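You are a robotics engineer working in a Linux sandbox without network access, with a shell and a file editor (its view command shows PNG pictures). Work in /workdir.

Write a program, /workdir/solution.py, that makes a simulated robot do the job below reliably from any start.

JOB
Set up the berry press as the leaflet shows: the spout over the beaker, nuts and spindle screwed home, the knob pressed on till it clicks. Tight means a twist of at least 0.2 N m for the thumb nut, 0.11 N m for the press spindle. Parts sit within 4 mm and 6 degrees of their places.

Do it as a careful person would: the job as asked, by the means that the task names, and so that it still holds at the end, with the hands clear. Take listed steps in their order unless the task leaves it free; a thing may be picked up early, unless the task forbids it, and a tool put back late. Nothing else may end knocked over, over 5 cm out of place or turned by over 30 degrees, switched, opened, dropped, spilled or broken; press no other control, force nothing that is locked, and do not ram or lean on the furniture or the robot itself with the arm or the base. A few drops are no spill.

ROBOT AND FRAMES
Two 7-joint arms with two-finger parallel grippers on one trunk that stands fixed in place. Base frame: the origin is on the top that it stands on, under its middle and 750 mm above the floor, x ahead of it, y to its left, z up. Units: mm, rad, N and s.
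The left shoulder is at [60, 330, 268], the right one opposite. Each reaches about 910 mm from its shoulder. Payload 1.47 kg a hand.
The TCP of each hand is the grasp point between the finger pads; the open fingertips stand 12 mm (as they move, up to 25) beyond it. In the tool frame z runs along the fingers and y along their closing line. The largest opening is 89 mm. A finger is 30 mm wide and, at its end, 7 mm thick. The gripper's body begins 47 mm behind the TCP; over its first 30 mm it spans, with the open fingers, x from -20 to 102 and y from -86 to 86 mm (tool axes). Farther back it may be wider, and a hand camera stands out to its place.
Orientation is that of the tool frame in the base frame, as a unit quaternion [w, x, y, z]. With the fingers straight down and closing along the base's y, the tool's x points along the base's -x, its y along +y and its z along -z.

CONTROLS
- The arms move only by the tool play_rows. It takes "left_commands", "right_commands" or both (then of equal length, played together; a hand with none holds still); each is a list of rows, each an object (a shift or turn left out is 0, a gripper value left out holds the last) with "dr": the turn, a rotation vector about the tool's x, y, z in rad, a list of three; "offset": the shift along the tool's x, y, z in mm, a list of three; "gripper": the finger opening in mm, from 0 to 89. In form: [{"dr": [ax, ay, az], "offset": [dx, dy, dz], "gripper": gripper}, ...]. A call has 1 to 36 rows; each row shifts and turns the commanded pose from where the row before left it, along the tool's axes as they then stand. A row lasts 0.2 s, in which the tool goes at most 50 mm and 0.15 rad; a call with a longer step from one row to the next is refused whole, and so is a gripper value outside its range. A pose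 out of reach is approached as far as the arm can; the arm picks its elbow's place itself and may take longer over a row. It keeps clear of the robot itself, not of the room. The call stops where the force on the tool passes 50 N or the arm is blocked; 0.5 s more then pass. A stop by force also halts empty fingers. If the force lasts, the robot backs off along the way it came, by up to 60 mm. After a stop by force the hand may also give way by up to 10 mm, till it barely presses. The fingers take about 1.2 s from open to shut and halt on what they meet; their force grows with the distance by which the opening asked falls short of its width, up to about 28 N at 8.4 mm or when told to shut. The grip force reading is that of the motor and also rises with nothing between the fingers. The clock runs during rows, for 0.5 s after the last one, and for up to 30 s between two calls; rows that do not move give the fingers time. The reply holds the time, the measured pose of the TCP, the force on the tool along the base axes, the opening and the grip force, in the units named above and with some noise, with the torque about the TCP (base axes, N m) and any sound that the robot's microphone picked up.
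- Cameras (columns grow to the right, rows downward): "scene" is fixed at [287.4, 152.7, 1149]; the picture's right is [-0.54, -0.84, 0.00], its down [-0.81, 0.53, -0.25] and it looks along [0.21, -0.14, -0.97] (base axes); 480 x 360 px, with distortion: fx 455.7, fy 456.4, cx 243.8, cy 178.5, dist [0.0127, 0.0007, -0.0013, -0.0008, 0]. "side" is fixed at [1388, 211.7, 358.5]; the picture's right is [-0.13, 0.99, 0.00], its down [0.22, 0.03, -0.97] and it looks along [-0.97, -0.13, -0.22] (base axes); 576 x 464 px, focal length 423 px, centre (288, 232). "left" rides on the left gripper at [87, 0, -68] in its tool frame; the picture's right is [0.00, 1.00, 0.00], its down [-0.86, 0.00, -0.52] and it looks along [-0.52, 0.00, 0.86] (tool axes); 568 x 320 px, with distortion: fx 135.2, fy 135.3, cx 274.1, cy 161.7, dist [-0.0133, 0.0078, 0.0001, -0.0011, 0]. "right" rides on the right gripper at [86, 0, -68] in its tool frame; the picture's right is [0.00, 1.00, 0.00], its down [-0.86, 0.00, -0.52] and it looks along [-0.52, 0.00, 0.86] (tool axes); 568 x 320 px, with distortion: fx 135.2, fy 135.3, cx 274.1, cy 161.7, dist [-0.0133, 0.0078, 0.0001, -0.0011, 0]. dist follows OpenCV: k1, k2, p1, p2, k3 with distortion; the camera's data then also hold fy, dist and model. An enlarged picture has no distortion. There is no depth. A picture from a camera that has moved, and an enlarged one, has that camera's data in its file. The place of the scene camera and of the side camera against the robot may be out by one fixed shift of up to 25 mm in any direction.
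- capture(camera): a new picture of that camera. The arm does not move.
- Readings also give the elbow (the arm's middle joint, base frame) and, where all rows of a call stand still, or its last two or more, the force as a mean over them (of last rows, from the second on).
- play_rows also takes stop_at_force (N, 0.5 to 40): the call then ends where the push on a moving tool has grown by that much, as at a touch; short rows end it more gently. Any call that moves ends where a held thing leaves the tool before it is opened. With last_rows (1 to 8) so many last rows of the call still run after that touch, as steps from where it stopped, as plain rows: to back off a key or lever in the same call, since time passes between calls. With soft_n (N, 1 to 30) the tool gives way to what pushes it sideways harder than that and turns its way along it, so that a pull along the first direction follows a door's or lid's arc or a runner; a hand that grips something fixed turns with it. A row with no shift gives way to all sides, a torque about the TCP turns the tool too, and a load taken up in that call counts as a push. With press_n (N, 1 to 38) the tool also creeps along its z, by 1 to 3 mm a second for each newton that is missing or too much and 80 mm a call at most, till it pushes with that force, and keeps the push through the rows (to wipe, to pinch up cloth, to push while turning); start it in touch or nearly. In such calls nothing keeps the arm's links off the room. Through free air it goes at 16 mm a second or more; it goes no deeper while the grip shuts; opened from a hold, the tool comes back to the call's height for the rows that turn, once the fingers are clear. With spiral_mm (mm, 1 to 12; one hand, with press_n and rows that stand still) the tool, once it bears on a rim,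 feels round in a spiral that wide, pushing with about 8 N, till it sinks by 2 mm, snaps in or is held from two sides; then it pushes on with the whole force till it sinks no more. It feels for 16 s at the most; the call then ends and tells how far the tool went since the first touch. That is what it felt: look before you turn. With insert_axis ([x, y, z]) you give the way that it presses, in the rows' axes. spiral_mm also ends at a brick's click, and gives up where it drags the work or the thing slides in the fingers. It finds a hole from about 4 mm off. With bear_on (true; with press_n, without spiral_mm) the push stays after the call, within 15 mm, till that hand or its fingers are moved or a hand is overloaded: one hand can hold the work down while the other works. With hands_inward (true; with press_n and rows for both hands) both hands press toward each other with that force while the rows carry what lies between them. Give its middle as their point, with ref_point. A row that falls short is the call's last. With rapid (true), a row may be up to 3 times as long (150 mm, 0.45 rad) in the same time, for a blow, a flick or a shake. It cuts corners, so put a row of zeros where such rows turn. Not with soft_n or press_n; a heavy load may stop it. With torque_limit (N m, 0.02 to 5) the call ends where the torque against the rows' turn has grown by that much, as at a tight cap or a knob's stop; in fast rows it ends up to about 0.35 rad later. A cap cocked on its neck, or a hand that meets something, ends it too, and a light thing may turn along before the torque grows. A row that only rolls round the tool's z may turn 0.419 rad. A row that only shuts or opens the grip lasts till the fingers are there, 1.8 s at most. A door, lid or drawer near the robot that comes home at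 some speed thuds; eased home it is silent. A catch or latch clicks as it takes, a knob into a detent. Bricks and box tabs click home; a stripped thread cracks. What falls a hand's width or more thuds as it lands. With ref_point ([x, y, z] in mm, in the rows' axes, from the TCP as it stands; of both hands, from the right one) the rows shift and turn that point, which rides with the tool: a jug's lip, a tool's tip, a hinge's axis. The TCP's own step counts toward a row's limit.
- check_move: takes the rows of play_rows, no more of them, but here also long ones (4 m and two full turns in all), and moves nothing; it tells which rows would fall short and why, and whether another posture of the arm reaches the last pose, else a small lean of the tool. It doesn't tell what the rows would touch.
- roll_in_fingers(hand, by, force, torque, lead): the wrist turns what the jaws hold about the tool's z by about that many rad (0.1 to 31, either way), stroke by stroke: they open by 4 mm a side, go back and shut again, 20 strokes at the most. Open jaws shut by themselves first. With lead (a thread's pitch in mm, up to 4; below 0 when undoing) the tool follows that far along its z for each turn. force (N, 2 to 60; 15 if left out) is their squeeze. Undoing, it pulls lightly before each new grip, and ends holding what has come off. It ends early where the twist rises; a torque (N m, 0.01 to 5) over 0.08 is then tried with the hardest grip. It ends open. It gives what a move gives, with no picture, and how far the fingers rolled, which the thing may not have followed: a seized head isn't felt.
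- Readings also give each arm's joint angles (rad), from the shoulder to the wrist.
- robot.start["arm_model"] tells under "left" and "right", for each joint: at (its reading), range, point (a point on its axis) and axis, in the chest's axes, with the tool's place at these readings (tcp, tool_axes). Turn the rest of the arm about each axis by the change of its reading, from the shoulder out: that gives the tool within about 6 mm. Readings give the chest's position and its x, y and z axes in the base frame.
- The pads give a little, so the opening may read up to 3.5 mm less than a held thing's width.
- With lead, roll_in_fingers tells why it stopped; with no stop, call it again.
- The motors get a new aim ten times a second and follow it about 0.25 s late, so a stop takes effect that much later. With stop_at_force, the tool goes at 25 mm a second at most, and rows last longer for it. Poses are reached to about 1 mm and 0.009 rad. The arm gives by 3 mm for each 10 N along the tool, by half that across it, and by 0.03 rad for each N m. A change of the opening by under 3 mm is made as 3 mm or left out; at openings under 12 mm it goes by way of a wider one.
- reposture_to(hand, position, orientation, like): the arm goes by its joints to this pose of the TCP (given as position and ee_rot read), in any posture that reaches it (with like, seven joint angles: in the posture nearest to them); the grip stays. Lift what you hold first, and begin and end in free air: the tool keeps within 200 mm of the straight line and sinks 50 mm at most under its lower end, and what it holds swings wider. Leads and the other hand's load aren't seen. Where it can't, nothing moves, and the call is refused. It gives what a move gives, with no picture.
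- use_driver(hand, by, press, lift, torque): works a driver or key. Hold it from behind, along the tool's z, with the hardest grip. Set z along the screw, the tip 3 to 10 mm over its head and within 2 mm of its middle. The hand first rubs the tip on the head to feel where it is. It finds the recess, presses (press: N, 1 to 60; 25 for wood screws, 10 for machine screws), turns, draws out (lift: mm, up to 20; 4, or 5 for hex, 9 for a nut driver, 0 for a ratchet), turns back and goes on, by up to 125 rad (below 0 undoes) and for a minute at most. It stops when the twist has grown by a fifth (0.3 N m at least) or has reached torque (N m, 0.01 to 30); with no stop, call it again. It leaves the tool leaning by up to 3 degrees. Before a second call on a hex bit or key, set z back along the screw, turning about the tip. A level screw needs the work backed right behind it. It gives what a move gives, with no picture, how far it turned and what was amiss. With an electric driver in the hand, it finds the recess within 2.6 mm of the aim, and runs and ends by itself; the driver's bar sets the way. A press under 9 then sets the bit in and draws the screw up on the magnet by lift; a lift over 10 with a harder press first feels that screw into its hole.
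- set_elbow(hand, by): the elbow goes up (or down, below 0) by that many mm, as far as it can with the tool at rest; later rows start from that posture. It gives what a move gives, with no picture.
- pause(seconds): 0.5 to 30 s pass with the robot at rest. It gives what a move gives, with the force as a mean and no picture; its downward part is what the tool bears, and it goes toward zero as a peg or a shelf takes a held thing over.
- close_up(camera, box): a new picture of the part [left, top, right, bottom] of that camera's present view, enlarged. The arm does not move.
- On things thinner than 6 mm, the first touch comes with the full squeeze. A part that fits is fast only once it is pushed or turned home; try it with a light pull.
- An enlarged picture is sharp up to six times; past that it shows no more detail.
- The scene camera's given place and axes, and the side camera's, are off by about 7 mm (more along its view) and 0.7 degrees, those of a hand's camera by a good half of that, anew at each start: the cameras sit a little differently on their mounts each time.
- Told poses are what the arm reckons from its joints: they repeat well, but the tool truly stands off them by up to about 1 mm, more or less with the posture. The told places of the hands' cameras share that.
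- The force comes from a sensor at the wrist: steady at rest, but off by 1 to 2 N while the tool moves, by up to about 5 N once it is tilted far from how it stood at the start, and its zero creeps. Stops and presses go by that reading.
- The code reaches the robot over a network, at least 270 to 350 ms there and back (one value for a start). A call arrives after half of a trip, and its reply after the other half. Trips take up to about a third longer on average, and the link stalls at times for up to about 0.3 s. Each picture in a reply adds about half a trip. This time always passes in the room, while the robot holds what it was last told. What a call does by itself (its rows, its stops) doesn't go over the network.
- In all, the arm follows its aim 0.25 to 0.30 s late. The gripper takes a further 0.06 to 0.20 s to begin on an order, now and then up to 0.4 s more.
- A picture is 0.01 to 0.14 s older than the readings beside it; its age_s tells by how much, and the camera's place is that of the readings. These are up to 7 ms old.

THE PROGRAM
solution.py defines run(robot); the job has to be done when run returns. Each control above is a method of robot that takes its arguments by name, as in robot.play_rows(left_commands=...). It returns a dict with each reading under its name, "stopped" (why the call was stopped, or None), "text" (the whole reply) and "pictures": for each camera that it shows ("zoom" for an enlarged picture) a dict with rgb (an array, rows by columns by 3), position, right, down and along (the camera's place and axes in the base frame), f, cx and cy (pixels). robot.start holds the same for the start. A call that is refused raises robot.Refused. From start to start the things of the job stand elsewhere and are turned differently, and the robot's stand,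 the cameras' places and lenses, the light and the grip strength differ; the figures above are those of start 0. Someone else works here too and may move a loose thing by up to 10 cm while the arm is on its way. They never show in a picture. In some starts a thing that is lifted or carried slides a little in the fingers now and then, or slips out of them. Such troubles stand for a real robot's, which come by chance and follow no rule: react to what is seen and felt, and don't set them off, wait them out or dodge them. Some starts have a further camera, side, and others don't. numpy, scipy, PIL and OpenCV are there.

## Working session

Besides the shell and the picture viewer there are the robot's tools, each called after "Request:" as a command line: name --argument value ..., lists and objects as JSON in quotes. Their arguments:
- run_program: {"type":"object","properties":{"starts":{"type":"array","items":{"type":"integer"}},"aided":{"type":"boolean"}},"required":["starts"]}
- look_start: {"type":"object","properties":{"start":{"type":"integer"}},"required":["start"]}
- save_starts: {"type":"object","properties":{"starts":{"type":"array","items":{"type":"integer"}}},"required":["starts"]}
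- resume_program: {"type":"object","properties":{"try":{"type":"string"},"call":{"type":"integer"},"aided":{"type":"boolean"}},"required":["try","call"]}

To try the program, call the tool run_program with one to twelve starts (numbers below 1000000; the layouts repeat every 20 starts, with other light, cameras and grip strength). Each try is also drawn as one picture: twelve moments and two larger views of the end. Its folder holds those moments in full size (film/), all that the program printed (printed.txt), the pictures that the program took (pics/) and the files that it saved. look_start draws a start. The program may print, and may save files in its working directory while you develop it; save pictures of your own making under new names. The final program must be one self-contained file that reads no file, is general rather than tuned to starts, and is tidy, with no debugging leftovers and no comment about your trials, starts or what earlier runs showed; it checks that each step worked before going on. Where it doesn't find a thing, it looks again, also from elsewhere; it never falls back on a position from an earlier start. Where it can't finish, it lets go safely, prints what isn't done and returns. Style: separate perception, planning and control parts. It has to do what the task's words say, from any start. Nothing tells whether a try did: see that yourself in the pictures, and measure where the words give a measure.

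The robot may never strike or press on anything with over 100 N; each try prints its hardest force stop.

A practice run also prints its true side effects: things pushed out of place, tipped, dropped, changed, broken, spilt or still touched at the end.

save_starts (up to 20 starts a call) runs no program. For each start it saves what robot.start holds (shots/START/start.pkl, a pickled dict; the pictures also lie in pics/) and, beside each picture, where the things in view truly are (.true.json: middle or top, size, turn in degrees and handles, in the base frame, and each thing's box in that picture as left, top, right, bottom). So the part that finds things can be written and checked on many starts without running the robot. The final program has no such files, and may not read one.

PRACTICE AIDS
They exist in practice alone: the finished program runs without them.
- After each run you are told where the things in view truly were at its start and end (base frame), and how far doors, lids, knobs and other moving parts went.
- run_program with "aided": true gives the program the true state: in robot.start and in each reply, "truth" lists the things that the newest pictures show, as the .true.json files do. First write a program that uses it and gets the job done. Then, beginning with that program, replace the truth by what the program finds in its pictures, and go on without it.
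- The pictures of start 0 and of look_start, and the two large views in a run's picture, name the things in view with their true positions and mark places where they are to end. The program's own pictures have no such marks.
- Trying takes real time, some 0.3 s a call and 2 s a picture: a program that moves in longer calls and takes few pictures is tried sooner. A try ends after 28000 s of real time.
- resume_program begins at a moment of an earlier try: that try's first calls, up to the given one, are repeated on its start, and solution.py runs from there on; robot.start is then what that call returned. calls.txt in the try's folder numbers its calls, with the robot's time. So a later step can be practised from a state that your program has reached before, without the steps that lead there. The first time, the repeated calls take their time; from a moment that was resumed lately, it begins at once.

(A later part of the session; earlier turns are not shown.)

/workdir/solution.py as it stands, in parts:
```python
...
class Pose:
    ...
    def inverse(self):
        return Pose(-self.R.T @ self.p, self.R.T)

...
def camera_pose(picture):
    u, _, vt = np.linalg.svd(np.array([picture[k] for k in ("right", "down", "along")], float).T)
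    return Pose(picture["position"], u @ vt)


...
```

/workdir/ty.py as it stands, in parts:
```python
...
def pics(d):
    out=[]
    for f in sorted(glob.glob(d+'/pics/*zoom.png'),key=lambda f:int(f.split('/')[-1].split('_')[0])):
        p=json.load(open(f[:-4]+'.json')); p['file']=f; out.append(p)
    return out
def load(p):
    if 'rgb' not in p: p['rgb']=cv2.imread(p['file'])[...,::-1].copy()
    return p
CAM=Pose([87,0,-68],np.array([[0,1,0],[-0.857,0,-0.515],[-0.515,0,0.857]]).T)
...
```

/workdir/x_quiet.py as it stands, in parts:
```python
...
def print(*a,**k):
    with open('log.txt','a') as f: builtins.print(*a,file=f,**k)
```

```bash
cd /workdir; md5sum solution.py; python3 - <<'E'
from ty import *
d='runs/040_start309'; P=pics(d)
for k,p in enumerate(P):
    if k>=33:
        t=camera_pose(p)@CAM.inverse()
        print(k,p['file'].split('/')[-1][:-9],np.round(t.p).astype(int),'lean%d'%np.degrees(np.arccos(-t.R[2,2])),end=' | ')
E
echo; sed -n '225,420p' runs/040_start309/calls.txt | awk '{printf "%s:%s:%s ", $1,$2,substr($4,1,2)}'
```

```text
ca124460403aa1cdb623769c7f412e14  solution.py
33 163 [601 409 331] lean1 | 34 165 [569 132 330] lean1 | 35 170 [589 269  79] lean1 | 36 174 [589 271  38] lean1 | 37 181 [417  47 236] lean1 | 38 182 [417  47 236] lean1 | 39 190 [397  69 248] lean1 | 40 196 [529 235  80] lean1 | 41 201 [528 235  40] lean1 | 42 207 [459 130 238] lean1 | 43 274 [713  82  83] lean14 | 44 279 [714  82  43] lean15 | 45 288 [390  70 350] lean1 | 46 290 [644 108 331] lean1 | 47 291 [644 108 331] lean1 | 48 292 [644 108 331] lean1 | 49 295 [593 194 331] lean1 | 50 297 [653 322 331] lean1 | 51 299 [585  52 331] lean1 | 52 304 [614 194  81] lean35 | 53 308 [614 196  42] lean35 | 54 318 [390  71 350] lean1 | 55 321 [592 196 331] lean1 | 56 322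 [592 196 330] lean1 | 57 323 [592 196 331] lean1 | 58 325 [578 348 330] lean1 | 59 327 [599 488 331] lean1 | 60 329 [610 209 330] lean1 | 61 333 [391  70 350] lean1 | 62 335 [578 347 331] lean1 | 63 336 [578 347 331] lean1 | 64 337 [579 347 331] lean1 | 65 340 [568 225 330] lean1 | 66 342 [622 354 331] lean1 | 67 344 [566  81 331] lean1 | 68 348 [594 215  79] lean1 | 69 352 [595 216  38] lean1 | 70 359 [ 268 -157   61] lean1 | 71 368 [ 264 -136  331] lean1 | 72 369 [ 264 -136  331] lean1 | 73 370 [ 264 -136  331] lean1 | 74 372 [ 260 -133  330] lean1 | 75 374 [ 398 -102  331] lean1 | 76 377 [ 307 -243  331] lean1 | 77 381 [ 256 -145   78] lean54 | 78 385 [ 256 -144   39] lean55 | 79 391 [ 280 -157   64] lean35 | 80 401 [ 256 -129  330] lean1 | 81 402 [ 257 -129  330] lean1 | 82 403 [ 257 -129  330] lean1 | 83 405 [ 257 -129  330] lean1 | 84 407 [395 -99 331] lean1 | 85 409 [315 -26 331] lean1 | 86 413 [ 269 -157   82] lean1 | 87 418 [ 269 -157   41] lean1 | 88 425 [390  70 351] lean1 | 89 427 [ 258 -128  331] lean1 | 90 428 [ 258 -128  331] lean1 | 91 429 [ 258 -128  331] lean1 | 92 431 [ 226 -143  330] lean1 | 93 433 [ 366 -122  331] lean1 | 94 435 [291 -44 331] lean1 | 95 440 [ 244 -174   82] lean35 | 96 444 [ 243 -174   42] lean34 | 97 453 [391  71 351] lean1 | 98 455 [ 225 -143  331] lean1 | 99 456 [ 225 -143  331] lean1 | 100 457 [ 225 -143  331] lean1 | 101 459 [121  46 331] lean1 | 102 462 [263  49 331] lean1 | 103 464 [ 156 -120  331] lean1 | 104 468 [390  69 351] lean1 | 105 470 [121  45 330] lean1 | 106 471 [121  45 330] lean1 | 107 472 [121  45 330] lean1 | 108 474 [121  45 330] lean1 | 109 476 [261  49 331] lean1 | 110 478 [ 155 -122  331] lean1 | 111 482 [389  70 351] lean1 | 112 484 [121  45 331] lean1 | 113 486 [121  45 331] lean1 | 114 487 [121  45 331]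 lean1 | 115 489 [120  46 330] lean1 | 116 491 [262  48 331] lean1 | 117 493 [ 155 -121  330] lean1 | 118 497 [391  71 351] lean1 | 119 499 [121  45 330] lean1 | 120 500 [121  45 330] lean1 | 121 501 [121  45 330] lean1 | 122 503 [120  46 330] lean1 | 123 505 [262  49 331] lean1 | 124 507 [ 155 -121  331] lean1 | 125 512 [390  71 351] lean1 | 126 514 [121  45 331] lean1 | 127 515 [121  45 331] lean1 | 128 516 [121  45 331] lean1 | 129 518 [121  46 331] lean1 | 130 520 [262  49 331] lean1 | 131 522 [ 155 -120  330] lean1 | 132 526 [390  71 351] lean1 | 133 528 [121  46 331] lean1 | 134 529 [121  46 331] lean1 | 135 530 [121  46 331] lean1 | 136 532 [121  46 331] lean1 | 137 534 [262  49 331] lean1 | 138 536 [ 155 -121  330] lean1 | 139 541 [390  70 350] lean1 | 140 543 [120  45 331] lean1 | 141 544 [120  45 331] lean1 | 142 545 [120  45 331] lean1 | 143 547 [120  45 331] lean1 | 144 549 [262  49 331] lean1 | 145 551 [ 156 -120  330] lean1 | 146 555 [390  71 350] lean1 | 147 557 [121  45 331] lean1 | 148 558 [121  45 331] lean1 | 149 559 [121  45 331] lean1 | 150 561 [121  45 331] lean1 | 151 563 [262  49 331] lean1 | 152 566 [ 155 -121  331] lean1 | 153 570 [390  71 351] lean1 | 154 572 [122  45 330] lean1 | 155 573 [122  45 330] lean1 | 156 574 [122  45 330] lean1 | 157 576 [121  46 330] lean1 | 158 578 [262  49 331] lean1 | 159 580 [ 155 -120  331] lean1 | 
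225:520.0:pl 226:521.1:pl 227:522.1:pl 228:523.6:pl 229:525.9:pl 230:528.1:pl 231:529.5:pl 232:534.5:re 233:536.8:pl 234:539.7:pl 235:540.0:cl 236:541.9:pl 237:545.5:pl 238:547.3:pl 239:547.6:cl 240:550.8:pl 241:553.6:pl 242:555.6:re 243:556.6:pl 244:558.6:pl 245:560.0:pl 246:561.5:pl 247:563.0:re 248:563.4:cl 249:566.1:re 250:566.4:cl 251:566.9:cl 252:567.4:cl 253:574.8:re 254:575.1:cl 255:577.8:re 256:578.2:cl 257:582.4:re 258:582.7:cl 259:601.1:re 260:603.6:pl 261:606.6:pl 262:606.9:cl 263:608.8:pl 264:612.5:pl 265:614.2:pl 266:614.6:cl 267:617.7:pl 268:620.8:pl 269:626.3:re 270:627.7:pl 271:628.8:pl 272:630.6:pl 273:632.9:pl 274:634.3:pl 275:637.1:re 276:637.6:cl 277:639.8:re 278:640.1:cl 279:640.6:cl 280:641.1:cl 281:647.0:re 282:647.3:cl 283:650.1:re 284:650.4:cl 285:654.8:re 286:655.1:cl 287:659.9:pl 288:661.3:pl 289:663.9:re 290:664.2:cl 291:667.3:re 292:667.6:cl 293:668.2:cl 294:668.6:cl 295:676.2:re 296:676.6:cl 297:680.1:re 298:680.4:cl 299:684.7:re 300:685.0:cl 301:692.8:re 302:695.2:pl 303:698.1:pl 304:698.5:cl 305:700.4:pl 306:704.1:pl 307:705.8:pl 308:706.1:cl 309:709.3:pl 310:712.3:pl 311:714.6:re 312:716.9:pl 313:720.7:pl 314:721.0:cl 315:722.8:pl 316:724.8:pl 317:727.7:pl 318:729.4:pl 319:730.9:pl 320:733.2:pl 321:735.7:pl 322:737.3:re 323:737.6:cl 324:738.1:cl 325:738.5:cl 326:745.3:re 327:745.7:cl 328:748.4:re 329:748.7:cl 330:751.6:re 331:751.9:cl 332:761.2:re 333:763.8:pl 334:766.6:pl 335:767.0:cl 336:768.8:pl 337:772.5:pl 338:774.1:pl 339:774.5:cl 340:777.6:pl 341:781.0:pl 342:784.0:re 343:786.2:pl 344:790.1:pl 345:790.6:cl 346:792.2:pl 347:794.3:pl 348:797.2:pl 349:798.6:pl 350:800.1:pl 351:802.4:pl 352:805.0:pl 353:807.1:re 354:807.5:cl 355:807.9:cl 356:808.5:cl 357:814.9:re 358:815.2:cl 359:818.0:re 360:818.4:cl 361:820.6:re 362:820.9:cl 363:826.3:re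 364:828.6:pl 365:831.5:pl 366:831.8:cl 367:833.6:pl 368:837.3:pl 369:838.9:pl 370:839.3:cl 371:841.9:pl 372:843.0:pl 373:844.9:pl 374:847.1:pl 375:849.0:pl 376:850.8:re 377:851.1:cl 378:854.1:re 379:854.4:cl 380:854.9:cl 381:855.5:cl 382:863.1:re 383:863.5:cl 384:866.2:re 385:866.6:cl 386:868.8:re 387:869.1:cl 388:889.5:re 389:891.8:pl 390:894.7:pl 391:895.1:cl 392:896.8:pl 393:900.5:pl 394:902.8:pl 395:903.1:cl 396:906.2:pl 397:909.4:pl 398:914.4:re 399:915.5:pl 400:917.3:pl 401:918.8:pl 402:920.3:pl 403:923.9:re 404:924.2:cl 405:927.1:re 406:927.5:cl 407:928.0:cl 408:928.4:cl 409:936.0:re 410:936.3:cl 411:939.1:re 412:939.5:cl 413:942.2:re 414:942.6:cl 415:949.1:pl 416:950.6:pl 417:953.2:re 418:953.6:cl 419:956.5:re 420:956.9:cl 
```

View /workdir/runs/040_start309/film.png

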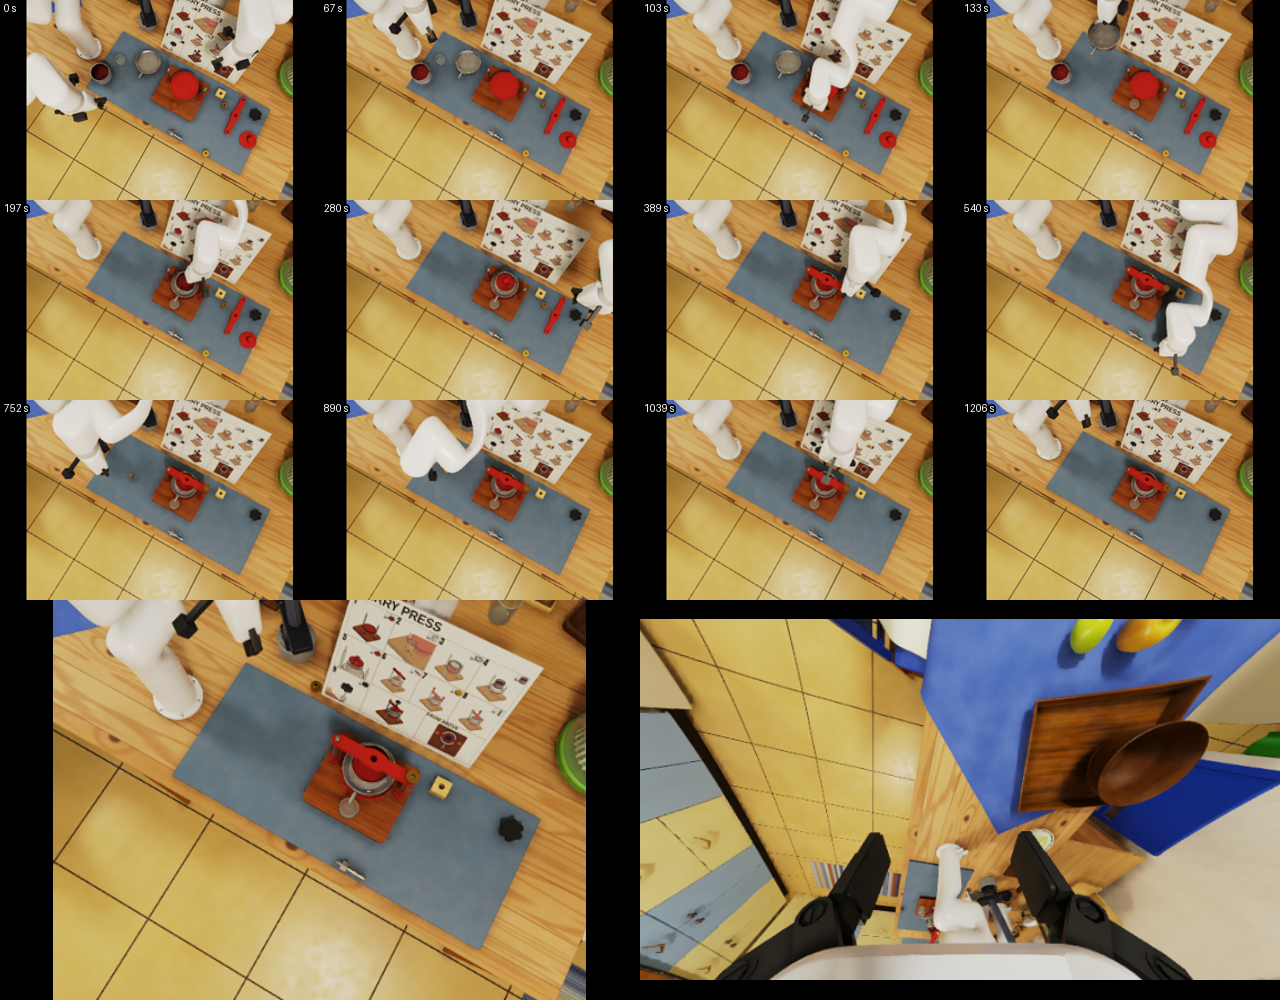

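```bash
cd /workdir; sed -n 360,520p solution.py; sed -n 542,546p solution.py; sed -n 1255,1445p solution.py
```

```text
# Geometry: the hand, the parts and where they belong
# ======================================================================================

PAD_HALF_WIDTH = 15.0


def finger_reach(opening):
    """How far the fingertips stand beyond the TCP; they swing on 55 mm links."""
    return np.sqrt(55 ** 2 - (opening / 2 - 9) ** 2) - 30


def hand_solids(opening):
    """What hides things from the hand's own camera, in the tool frame."""
    tip, inner = finger_reach(opening) + 1, opening / 2 - 0.5
    solids = [Solid.box((-38, 38), (-52, 52), (-150, -46))]
    for side in (-1, 1):
        solids += [Solid.box((-16, 16), (side * inner, side * (inner + 8.5)), (tip - 43, tip)),
                   Solid.box((-10, 10), (side * inner, side * (inner + 16)), (tip - 43, tip - 9)),
                   Solid.box((-19, 19), (side * inner, side * (inner + 22)), (-50, tip - 34)),
                   Solid.box((-14, 14), (0, side * (inner + 50)), (-70, tip - 50))]
    return solids


def hand_spheres(opening):
    """The room that the hand takes, in the tool frame."""
    tip, inner = finger_reach(opening), opening / 2
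    spheres = [(92, 0, -87, 26), (60, 0, -115, 20), (-49, 0, -105, 25), (0, 0, -130, 42), (0, 0, -180, 46)]
    for side in (-1, 1):
        spheres += [(x, side * (inner + 3.5), tip - back, 3.5) for x in (-11.5, 0, 11.5) for back in (3.5, 14, 26, 38)]
        spheres += [(0, side * (inner + 7), tip - back, 8) for back in (16, 28)]
        spheres += [(0, side * (inner + 10), tip - 42, 15), (0, side * (inner / 2 + 36), -45, 17),
                    (0, side * (inner / 2 + 44), -62, 18), (0, side * 22, -80, 34)]
    return np.array(spheres, float)


@dataclass
class Grip:
    """A way to hold a part: the tool's pose and the pads' contact in the part's frame."""
    pose: Pose
    contact: np.ndarray
    width: float
    opening: float
    cost: float


def grip_from_above(contact, floor, width, opening, azimuth=0.0, lean=0.0, cost=0.0):
    """floor is the height that the lowest corner of a finger goes down to."""
    R = looking_down(azimuth, np.radians(lean))
    tip_height = floor + PAD_HALF_WIDTH * abs(np.sin(np.radians(lean)))
    tip = contact + R[:, 2] * (tip_height - contact[2]) / R[2, 2]
    return Grip(Pose(tip - R[:, 2] * finger_reach(width), R), contact, width, opening, cost)


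def grips_across(contact, floor, width, cost=0.0):
    """Grips from outside: straight or leaning, with a roomy or a tight opening."""
    return [grip_from_above(contact, floor, width, width + room, 0, lean, cost + abs(lean) / 12 + (room < 10))
            for lean in (0, 15, -15, 30, -30, 42) for room in (15, 8)]


def grips_on_wall(radius, height, floor, angles):
    return [grip_from_above(radius * heading(a) + Z * height, floor, 5, 18, a + side * np.pi / 2)
            for a in angles for side in (-1, 1)]


def grips_on_lying(rest, contact, width, leans, azimuths=(0.0, np.pi), cost=0.0):
    """Grips on a part that lies on its side, given in its own frame."""
    grips = [grip_from_above(rest @ contact, 1.5, width, width + room, azimuth, lean,
                             cost + abs(lean - leans[0]) / 12 + (room < 10))
             for azimuth in azimuths for lean in leans for room in (12, 7)]
    return [replace(grip, pose=rest.inverse() @ grip.pose, contact=contact) for grip in grips]


def grips_for_tipping(rest, contact, width, swing):
    """Grips with which a part can be tipped by swing about its y while the hand stays off the floor.

    The hand can lean less far with its camera underneath.  Low parts need the pads' very corners.
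    """
    grips = []
    for azimuth, lean in ((0, -0.39 * swing), (np.pi, 0.61 * swing)):
        R = rest.R.T @ looking_down(azimuth + np.pi * (swing < 0), lean * np.sign(swing))
        grips += [Grip(Pose(contact + R @ vec(aside, 0, depth - finger_reach(width)), R), contact, width,
                       min(width + 14, 89), (8 - depth) / 3 + abs(aside) / 6)
                  for depth in (8, 4, 1, -1, -2.5) for aside in (0, 3, -3, 6, -6)]
    return grips


@dataclass(eq=False)
class Kind:
    """What is known of a thing.  Its frame stands at its foot, with z along its axis.

    symmetry tells in how many turns about z it looks the same, 0 for a round thing.
    rest is how it lies on the mat: its pose over an upright frame there, and the height of
    the edges that it then shows best from above.  plain is the support that its outline
    needs for a sighting, and texture the size of the detail that is blurred away first.
    tilts are the angles, in degrees, at which it may come to lie after a fall, and waist
    the height and the width at which it is then taken to be set right.
    """
    name: str
    outline: Callable
    solids: list
    symmetry: int = 1
    grips: list = field(default_factory=list)
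    rest: tuple = None
    plain: float = 0.6
    texture: float = 0.0
    tilts: tuple = ()
    waist: tuple = None

    @property
    def turns(self):
        return all_round(self.symmetry or 24)

    @property
    def top_view(self):
        """Its edges from straight above as it rests."""
        return placed(self.outline, self.rest[0])(Z * 5000)

    @property
    def radius(self):
        return np.linalg.norm(self.top_view[0][:, :2], axis=1).max()

    @property
    def reversal(self):
        """The motion that turns it end for end on the spot."""
        return Pose(Z * max(solid.pose.p[2] + solid.half[2] for solid in self.solids), turn(Y * np.pi))

    def tipped(self, tilt):
        """Its pose over an upright frame on the floor when it lies tilted about that frame's y."""
        cos, sin = np.cos(tilt), np.sin(tilt)
        lowest = min(s.pose.p[2] * cos - s.half[2] * abs(cos) - s.half[0] * sin for s in self.solids)
        return Pose((-self.waist[0] * sin, 0, -lowest), turn(Y * tilt))

    def middle(self, pose):
        return pose @ np.mean([solid.pose.p for solid in self.solids], 0)

    def bounds(self, pose, margin):
        """Points all round it as it stands at a pose."""
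        return pose @ np.vstack([solid.pose @ (CORNERS * (solid.half + margin)) for solid in self.solids])


# The surroundings, in the stand's frame.
TABLE = Solid.box((-MAT_HALF_LENGTH - 150, MAT_HALF_LENGTH + 150), (MAT_FRONT - 35, MAT_BACK + 100), (-30, 0))
MAT = Solid.box((-MAT_HALF_LENGTH, MAT_HALF_LENGTH), (MAT_FRONT, MAT_BACK), (0, MAT_TOP))
BOARD = Solid.box((-112, 112), (-127, 77), (MAT_TOP, BOARD_TOP))
LEAFLET = Solid(Pose((10, 222, 132), turn(X * -0.53)), (240, 3, 154))
KITCHENWARE = Solid.box((250, 600), (150, 500), (0, 200))

UPRIGHT = Pose()
LYING = Pose((-38.3, 0, 5.97), turn(Y * np.radians(84.5)))

STAND = Kind("stand", stand_outline, [
    BOARD, Solid.cylinder(40, (BOARD_TOP, 62)),
    Solid.cylinder(67, (62, DISH_FLOOR)), Solid.cylinder(67, (DISH_FLOOR, DISH_RIM), bore=63),
    *[Solid.cylinder(radius, (BOARD_TOP, top), x) for x in (-POST_OFFSET, POST_OFFSET)
      for radius, top in ((14, 36.5), (POST_RADIUS, POST_SHOULDER), (4, STUD_TOP))]],
    rest=(Pose(-Z * MAT_TOP), DISH_RIM - MAT_TOP), plain=0.45)
BLOCK = Kind("block", block_outline, [Solid.box((-20, 20), (-20, 20), (0, BLOCK_HEIGHT))], 4,
             rest=(UPRIGHT, BLOCK_HEIGHT))
BEAKER = Kind("beaker", beaker_outline, [Solid.cylinder(23, (0, 40), bore=20)], 0,
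              grips_across(Z * 30, 16, 45), (UPRIGHT, 40), 0.45, tilts=(90,), waist=(22, 45))
PAN = Kind("pan", pan_outline,
NUT_TOP_GRIPS = NUT.grips[:2]
SPINDLE_SIDE_GRIPS = grips_on_lying(LYING, Z * 58, 24.9, (-18, -10, -25), [0.0])
SPINDLE_TOP_GRIPS = [grip_from_above(Z * 58, 48, 21.6, 40, np.pi / 2)]


        return np.vstack([upper, np.c_[lower, np.full(len(lower), 42.0)]])


@dataclass
class Visit:
    """A pose near the table, with the pose at travel height from which the arm goes down to it."""
    pose: Pose
    hover: Pose
    joints: np.ndarray
    cost: float


@dataclass
class Transfer:
    """A plan to take a part with a grip and to set it down in a seat."""
    seat: Seat
    grip: Grip
    pick: Visit
    place: Visit
    cost: float


class Planner:
    """Chooses the cheapest of the ways to do a step.  Poses near those in shunned have gone wrong before."""

    def __init__(self, arm, workplace):
        self.arm, self.workplace = arm, workplace
        self.shunned = []

    def posture(self, pose):
        """The joint angles for a pose, if the arm reaches it and stays clear of the leaflet's top; else None."""
        joints, stand = self.arm.posture(pose), self.workplace.stand.pose
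        if joints is None or (stand and LEAFLET.at(stand).gap(self.arm.spheres(joints)) < 0):
            return None
        return joints

    def hover(self, pose):
        """A pose at travel height over the given one, drawn in toward the shoulder as far as need be."""
        inward = heading(bearing(self.arm.shoulder - pose.p))
        for pull in range(0, 200, 25):
            hover = pose.at_height(max(TRAVEL_HEIGHT, pose.p[2])).shifted(pull * inward)
            joints = self.posture(hover)
            if joints is not None:
                return hover, joints
        return None, None

    def crowding(self, pose, opening, obstacles):
        """The cost of the hand's nearness to things on its way straight down to a pose."""
        hand = spheres_at(pose, hand_spheres(opening))
        if min((hand[:, 2] - hand[:, 3]).min(), MAT.at(self.workplace.stand.pose).gap(hand)) < 0.5:
            return np.inf
        swept = np.vstack([hand + [0, 0, rise, 0] for rise in (0, 15, 35, 60, STRAIGHT_RISE, 140)])
        gaps = np.array([solid.gap(swept) for solid in obstacles])
        return 4 * np.exp(-gaps / 7).sum() if gaps.min() > 1 else np.inf

    def visit(self, pose, cost, obstacles, wrist):
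        """Adds the cost of the arm's posture, with the wrist best at the given angle; None where it can't be had."""
        postures = [self.posture(pose.shifted(Z * rise)) for rise in (0, STRAIGHT_RISE)]
        if any(joints is None for joints in postures):
            return None
        hover, joints = self.hover(pose)
        if hover is None or abs(joints[6] - postures[0][6]) > 1.5:
            return None
        links = np.vstack([self.arm.spheres(q) for q in (*postures, joints)])
        gaps = np.array([solid.gap(links) for solid in obstacles])
        slope = np.linspace(pose.p + Z * STRAIGHT_RISE, hover.p, 5)
        way_in = np.c_[slope, np.full(len(slope), 60.0)][2:-1]
        if gaps.min() < 0 or (flat_distance(pose.p, hover.p) > 1 and min(s.gap(way_in) for s in obstacles) < 0):
            return None
        stretch = np.exp((0.7 - min(q[3] for q in postures)) / 0.12)
        twist = 0.08 * (postures[0][6] - wrist) ** 2
        mishaps = 2 * sum(np.all(np.less(pose.gap(other), (30, 0.4))) for other in self.shunned)
        return Visit(pose, hover, joints, cost + np.exp(-gaps / 6).sum() + stretch + twist + mishaps)

    def best_visit(self, poses, opening, obstacles, extra=lambda pose: 0.0, wrist=0.0):
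        costs = [self.crowding(pose, opening, obstacles) for pose in poses]
        ranked = [(cost + extra(pose), pose) for cost, pose in zip(costs, poses) if cost < np.inf]
        best = None
        for cost, pose in sorted(ranked, key=lambda entry: entry[0]):
            if best is not None and cost >= best.cost:
                break
            visit = self.visit(pose, cost, obstacles, wrist)
            if visit is not None and (best is None or visit.cost < best.cost):
                best = visit
        return best

    def best_pick(self, part, start, grip):
        solids = self.workplace.solids(part)

        def blindness(pose):
            eye = pose @ vec(87, 0, -68) + Z * LAST_LOOK
            points = start @ part.kind.outline(start.inverse() @ eye)[0][::4]
            return 4 * hidden_by(solids, eye, points).mean()

        poses = [start.turned(angle) @ grip.pose for angle in part.kind.turns]
        poses = [pose for pose in poses if pose.R[2, 2] < -0.45 and abs(pose.R[2, 1]) < 0.3]
        return self.best_visit(poses, grip.opening, self.workplace.obstacles(part), blindness)

    def best_place(self, part, seat, grip):
        poses = [seat.pose.turned(angle) @ grip.pose for angle in seat.turns]
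        wrist = WRIST_SWING if seat.thread else 0.0
        return self.best_visit(poses, grip.opening, self.workplace.obstacles(part), wrist=wrist)

    def transfer(self, part, start, seat):
        """The cheapest way to take a part from a pose to a seat, or None."""
        best = None
        for grip in sorted(seat.grips, key=lambda grip: grip.cost):
            if best is not None and grip.cost + 0.5 * best.place.cost >= best.cost:
                break
            pick = self.best_pick(part, start, grip)
            place = pick and self.best_place(part, seat, grip)
            if place and (best is None or grip.cost + pick.cost + place.cost < best.cost):
                best = Transfer(seat, grip, pick, place, grip.cost + pick.cost + place.cost)
        return best

    def free_spots(self, part):
        """Spots on the mat, in the stand's frame: the roomiest first, and last those where something went wrong."""
        spots = np.array([vec(x, y, MAT_TOP) for x in (250, -250, 310, -310, 200, -200) for y in (-70, -20, -130)])
        points = self.workplace.stand.pose @ spots
        room = np.min([solid.distance(points) for solid in self.workplace.obstacles(part)], 0) - part.kind.radius
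        mishaps = np.array([sum(flat_distance(point, pose.p) < 40 for pose in self.shunned) for point in points])
        return [spots[k] for k in np.argsort(50 * mishaps - np.minimum(room, 80), kind="stable") if room[k] > 30]

    def stopover(self, part, seat):
        """A transfer to a free spot on the mat, with the cost of going on from there included; or None."""
        stand, rest, best = self.workplace.stand, part.kind.rest[0], None
        for spot in self.free_spots(part)[:3]:
            outward = bearing(stand.pose @ spot - self.arm.shoulder) - stand.pose.yaw
            for yaw in outward + np.array([0, 1, -1, 2, -2] if part.kind.symmetry else [0]):
                turns = [0.0] if part.kind.symmetry else all_round(24)
                stop = Seat(stand, Pose.upright(spot, yaw) @ rest, 0, part.kind.grips, turns)
                onward = self.transfer(part, stop.pose, seat)
                there = onward and self.transfer(part, part.pose, stop)
                if there and (best is None or there.cost + onward.cost < best.cost):
                    best = replace(there, cost=there.cost + onward.cost)
                if there and onward.cost < EASY:
                    return best
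        return best

    def tipping(self, part, tilt):
        """A transfer to a free spot on the mat that tips a part to the given tilt; or None."""
        kind, stand, best = part.kind, self.workplace.stand, None
        roll = -bearing(part.pose.R.T @ -Z) if np.sin(part.pose.tilt) > 0.2 else 0.0
        rest, (height, width), swing = kind.tipped(part.pose.tilt).turned(roll), kind.waist, part.pose.tilt - tilt
        if abs(swing) > 0.1:
            grips = grips_for_tipping(rest, Z * height, width, swing)
        else:
            grips = grips_on_lying(rest, Z * height, width, (0, 15, -15, 30, -30))
        grips = [grip for grip in grips if self.best_pick(part, part.pose, grip)]
        for spot in self.free_spots(part)[:3]:
            for yaw in all_round(8):
                stop = Seat(stand, Pose.upright(spot + 3 * Z, yaw) @ kind.tipped(tilt).turned(roll), 0, grips, [0.0])
                there = self.transfer(part, part.pose, stop)
                if there and (best is None or there.cost < best.cost):
                    best = there
            if best is not None and best.place.cost < EASY:
                break
        return best

    def next_transfer(self, part, seat):
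        """Straight to the seat, unless a stopover on the mat is much easier.

        A part that has fallen over is first tipped back, a quarter turn at a time, or taken to where there is room to.
        """
        if part.overturned:
            return self.tipping(part, max(part.pose.tilt - np.pi / 2, 0)) or self.tipping(part, part.pose.tilt)
        if seat.via and part.pose.tilt > 0.5:
            seat = seat.via
        direct = self.transfer(part, part.pose, seat)
        if direct is not None and direct.cost < EASY + 3:
            return direct
        detour = self.stopover(part, seat)
        return detour if direct is None or (detour and detour.cost + 3 < direct.cost) else direct

    def lookout(self, point, azimuth=None, height=TRAVEL_HEIGHT):
        """A pose and a posture from which the hand's camera sees a point from above."""
        outward = bearing(point - self.arm.shoulder)
        if azimuth is None or abs(wrap(azimuth - outward)) > 2.6:
            azimuth = outward
        return self.hover(Pose(point - 30 * heading(azimuth), looking_down(azimuth)).at_height(height))

    def side_lookouts(self, point):
        """Poses and postures from which the hand's camera sees a point at a slant, clear of the robot itself."""
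        for azimuth in bearing(point - self.arm.shoulder) + np.array([1.6, -1.6, 0.0, 2.4, -2.4]):
            pose, joints = self.lookout(point + 170 * heading(azimuth), azimuth)
            if pose is not None and flat_distance(pose.p, point) > 90:
                room = np.vstack([self.arm.spheres(joints), spheres_at(pose, hand_spheres(89))])
                if min(solid.gap(room) for solid in self.workplace.robot_solids) > 20:
                    yield pose, joints
```

```bash
cd /workdir; python3 - <<'E'
from ty import *
d='runs/040_start309'; P=pics(d)
ks=[44,52,53,68,69,70,77,78,79,86,87,95,96,101,102,103]
T=[]
for k in ks:
    im=cv2.resize(load(P[k])['rgb'],(390,219)).copy()
    cv2.putText(im,str(k),(5,22),0,0.8,(255,255,0),2); T.append(im)
cv2.imwrite('tmp/n309.png',np.vstack([np.hstack(T[i:i+4]) for i in range(0,16,4)])[...,::-1])
E
```

```text
(no output)
```

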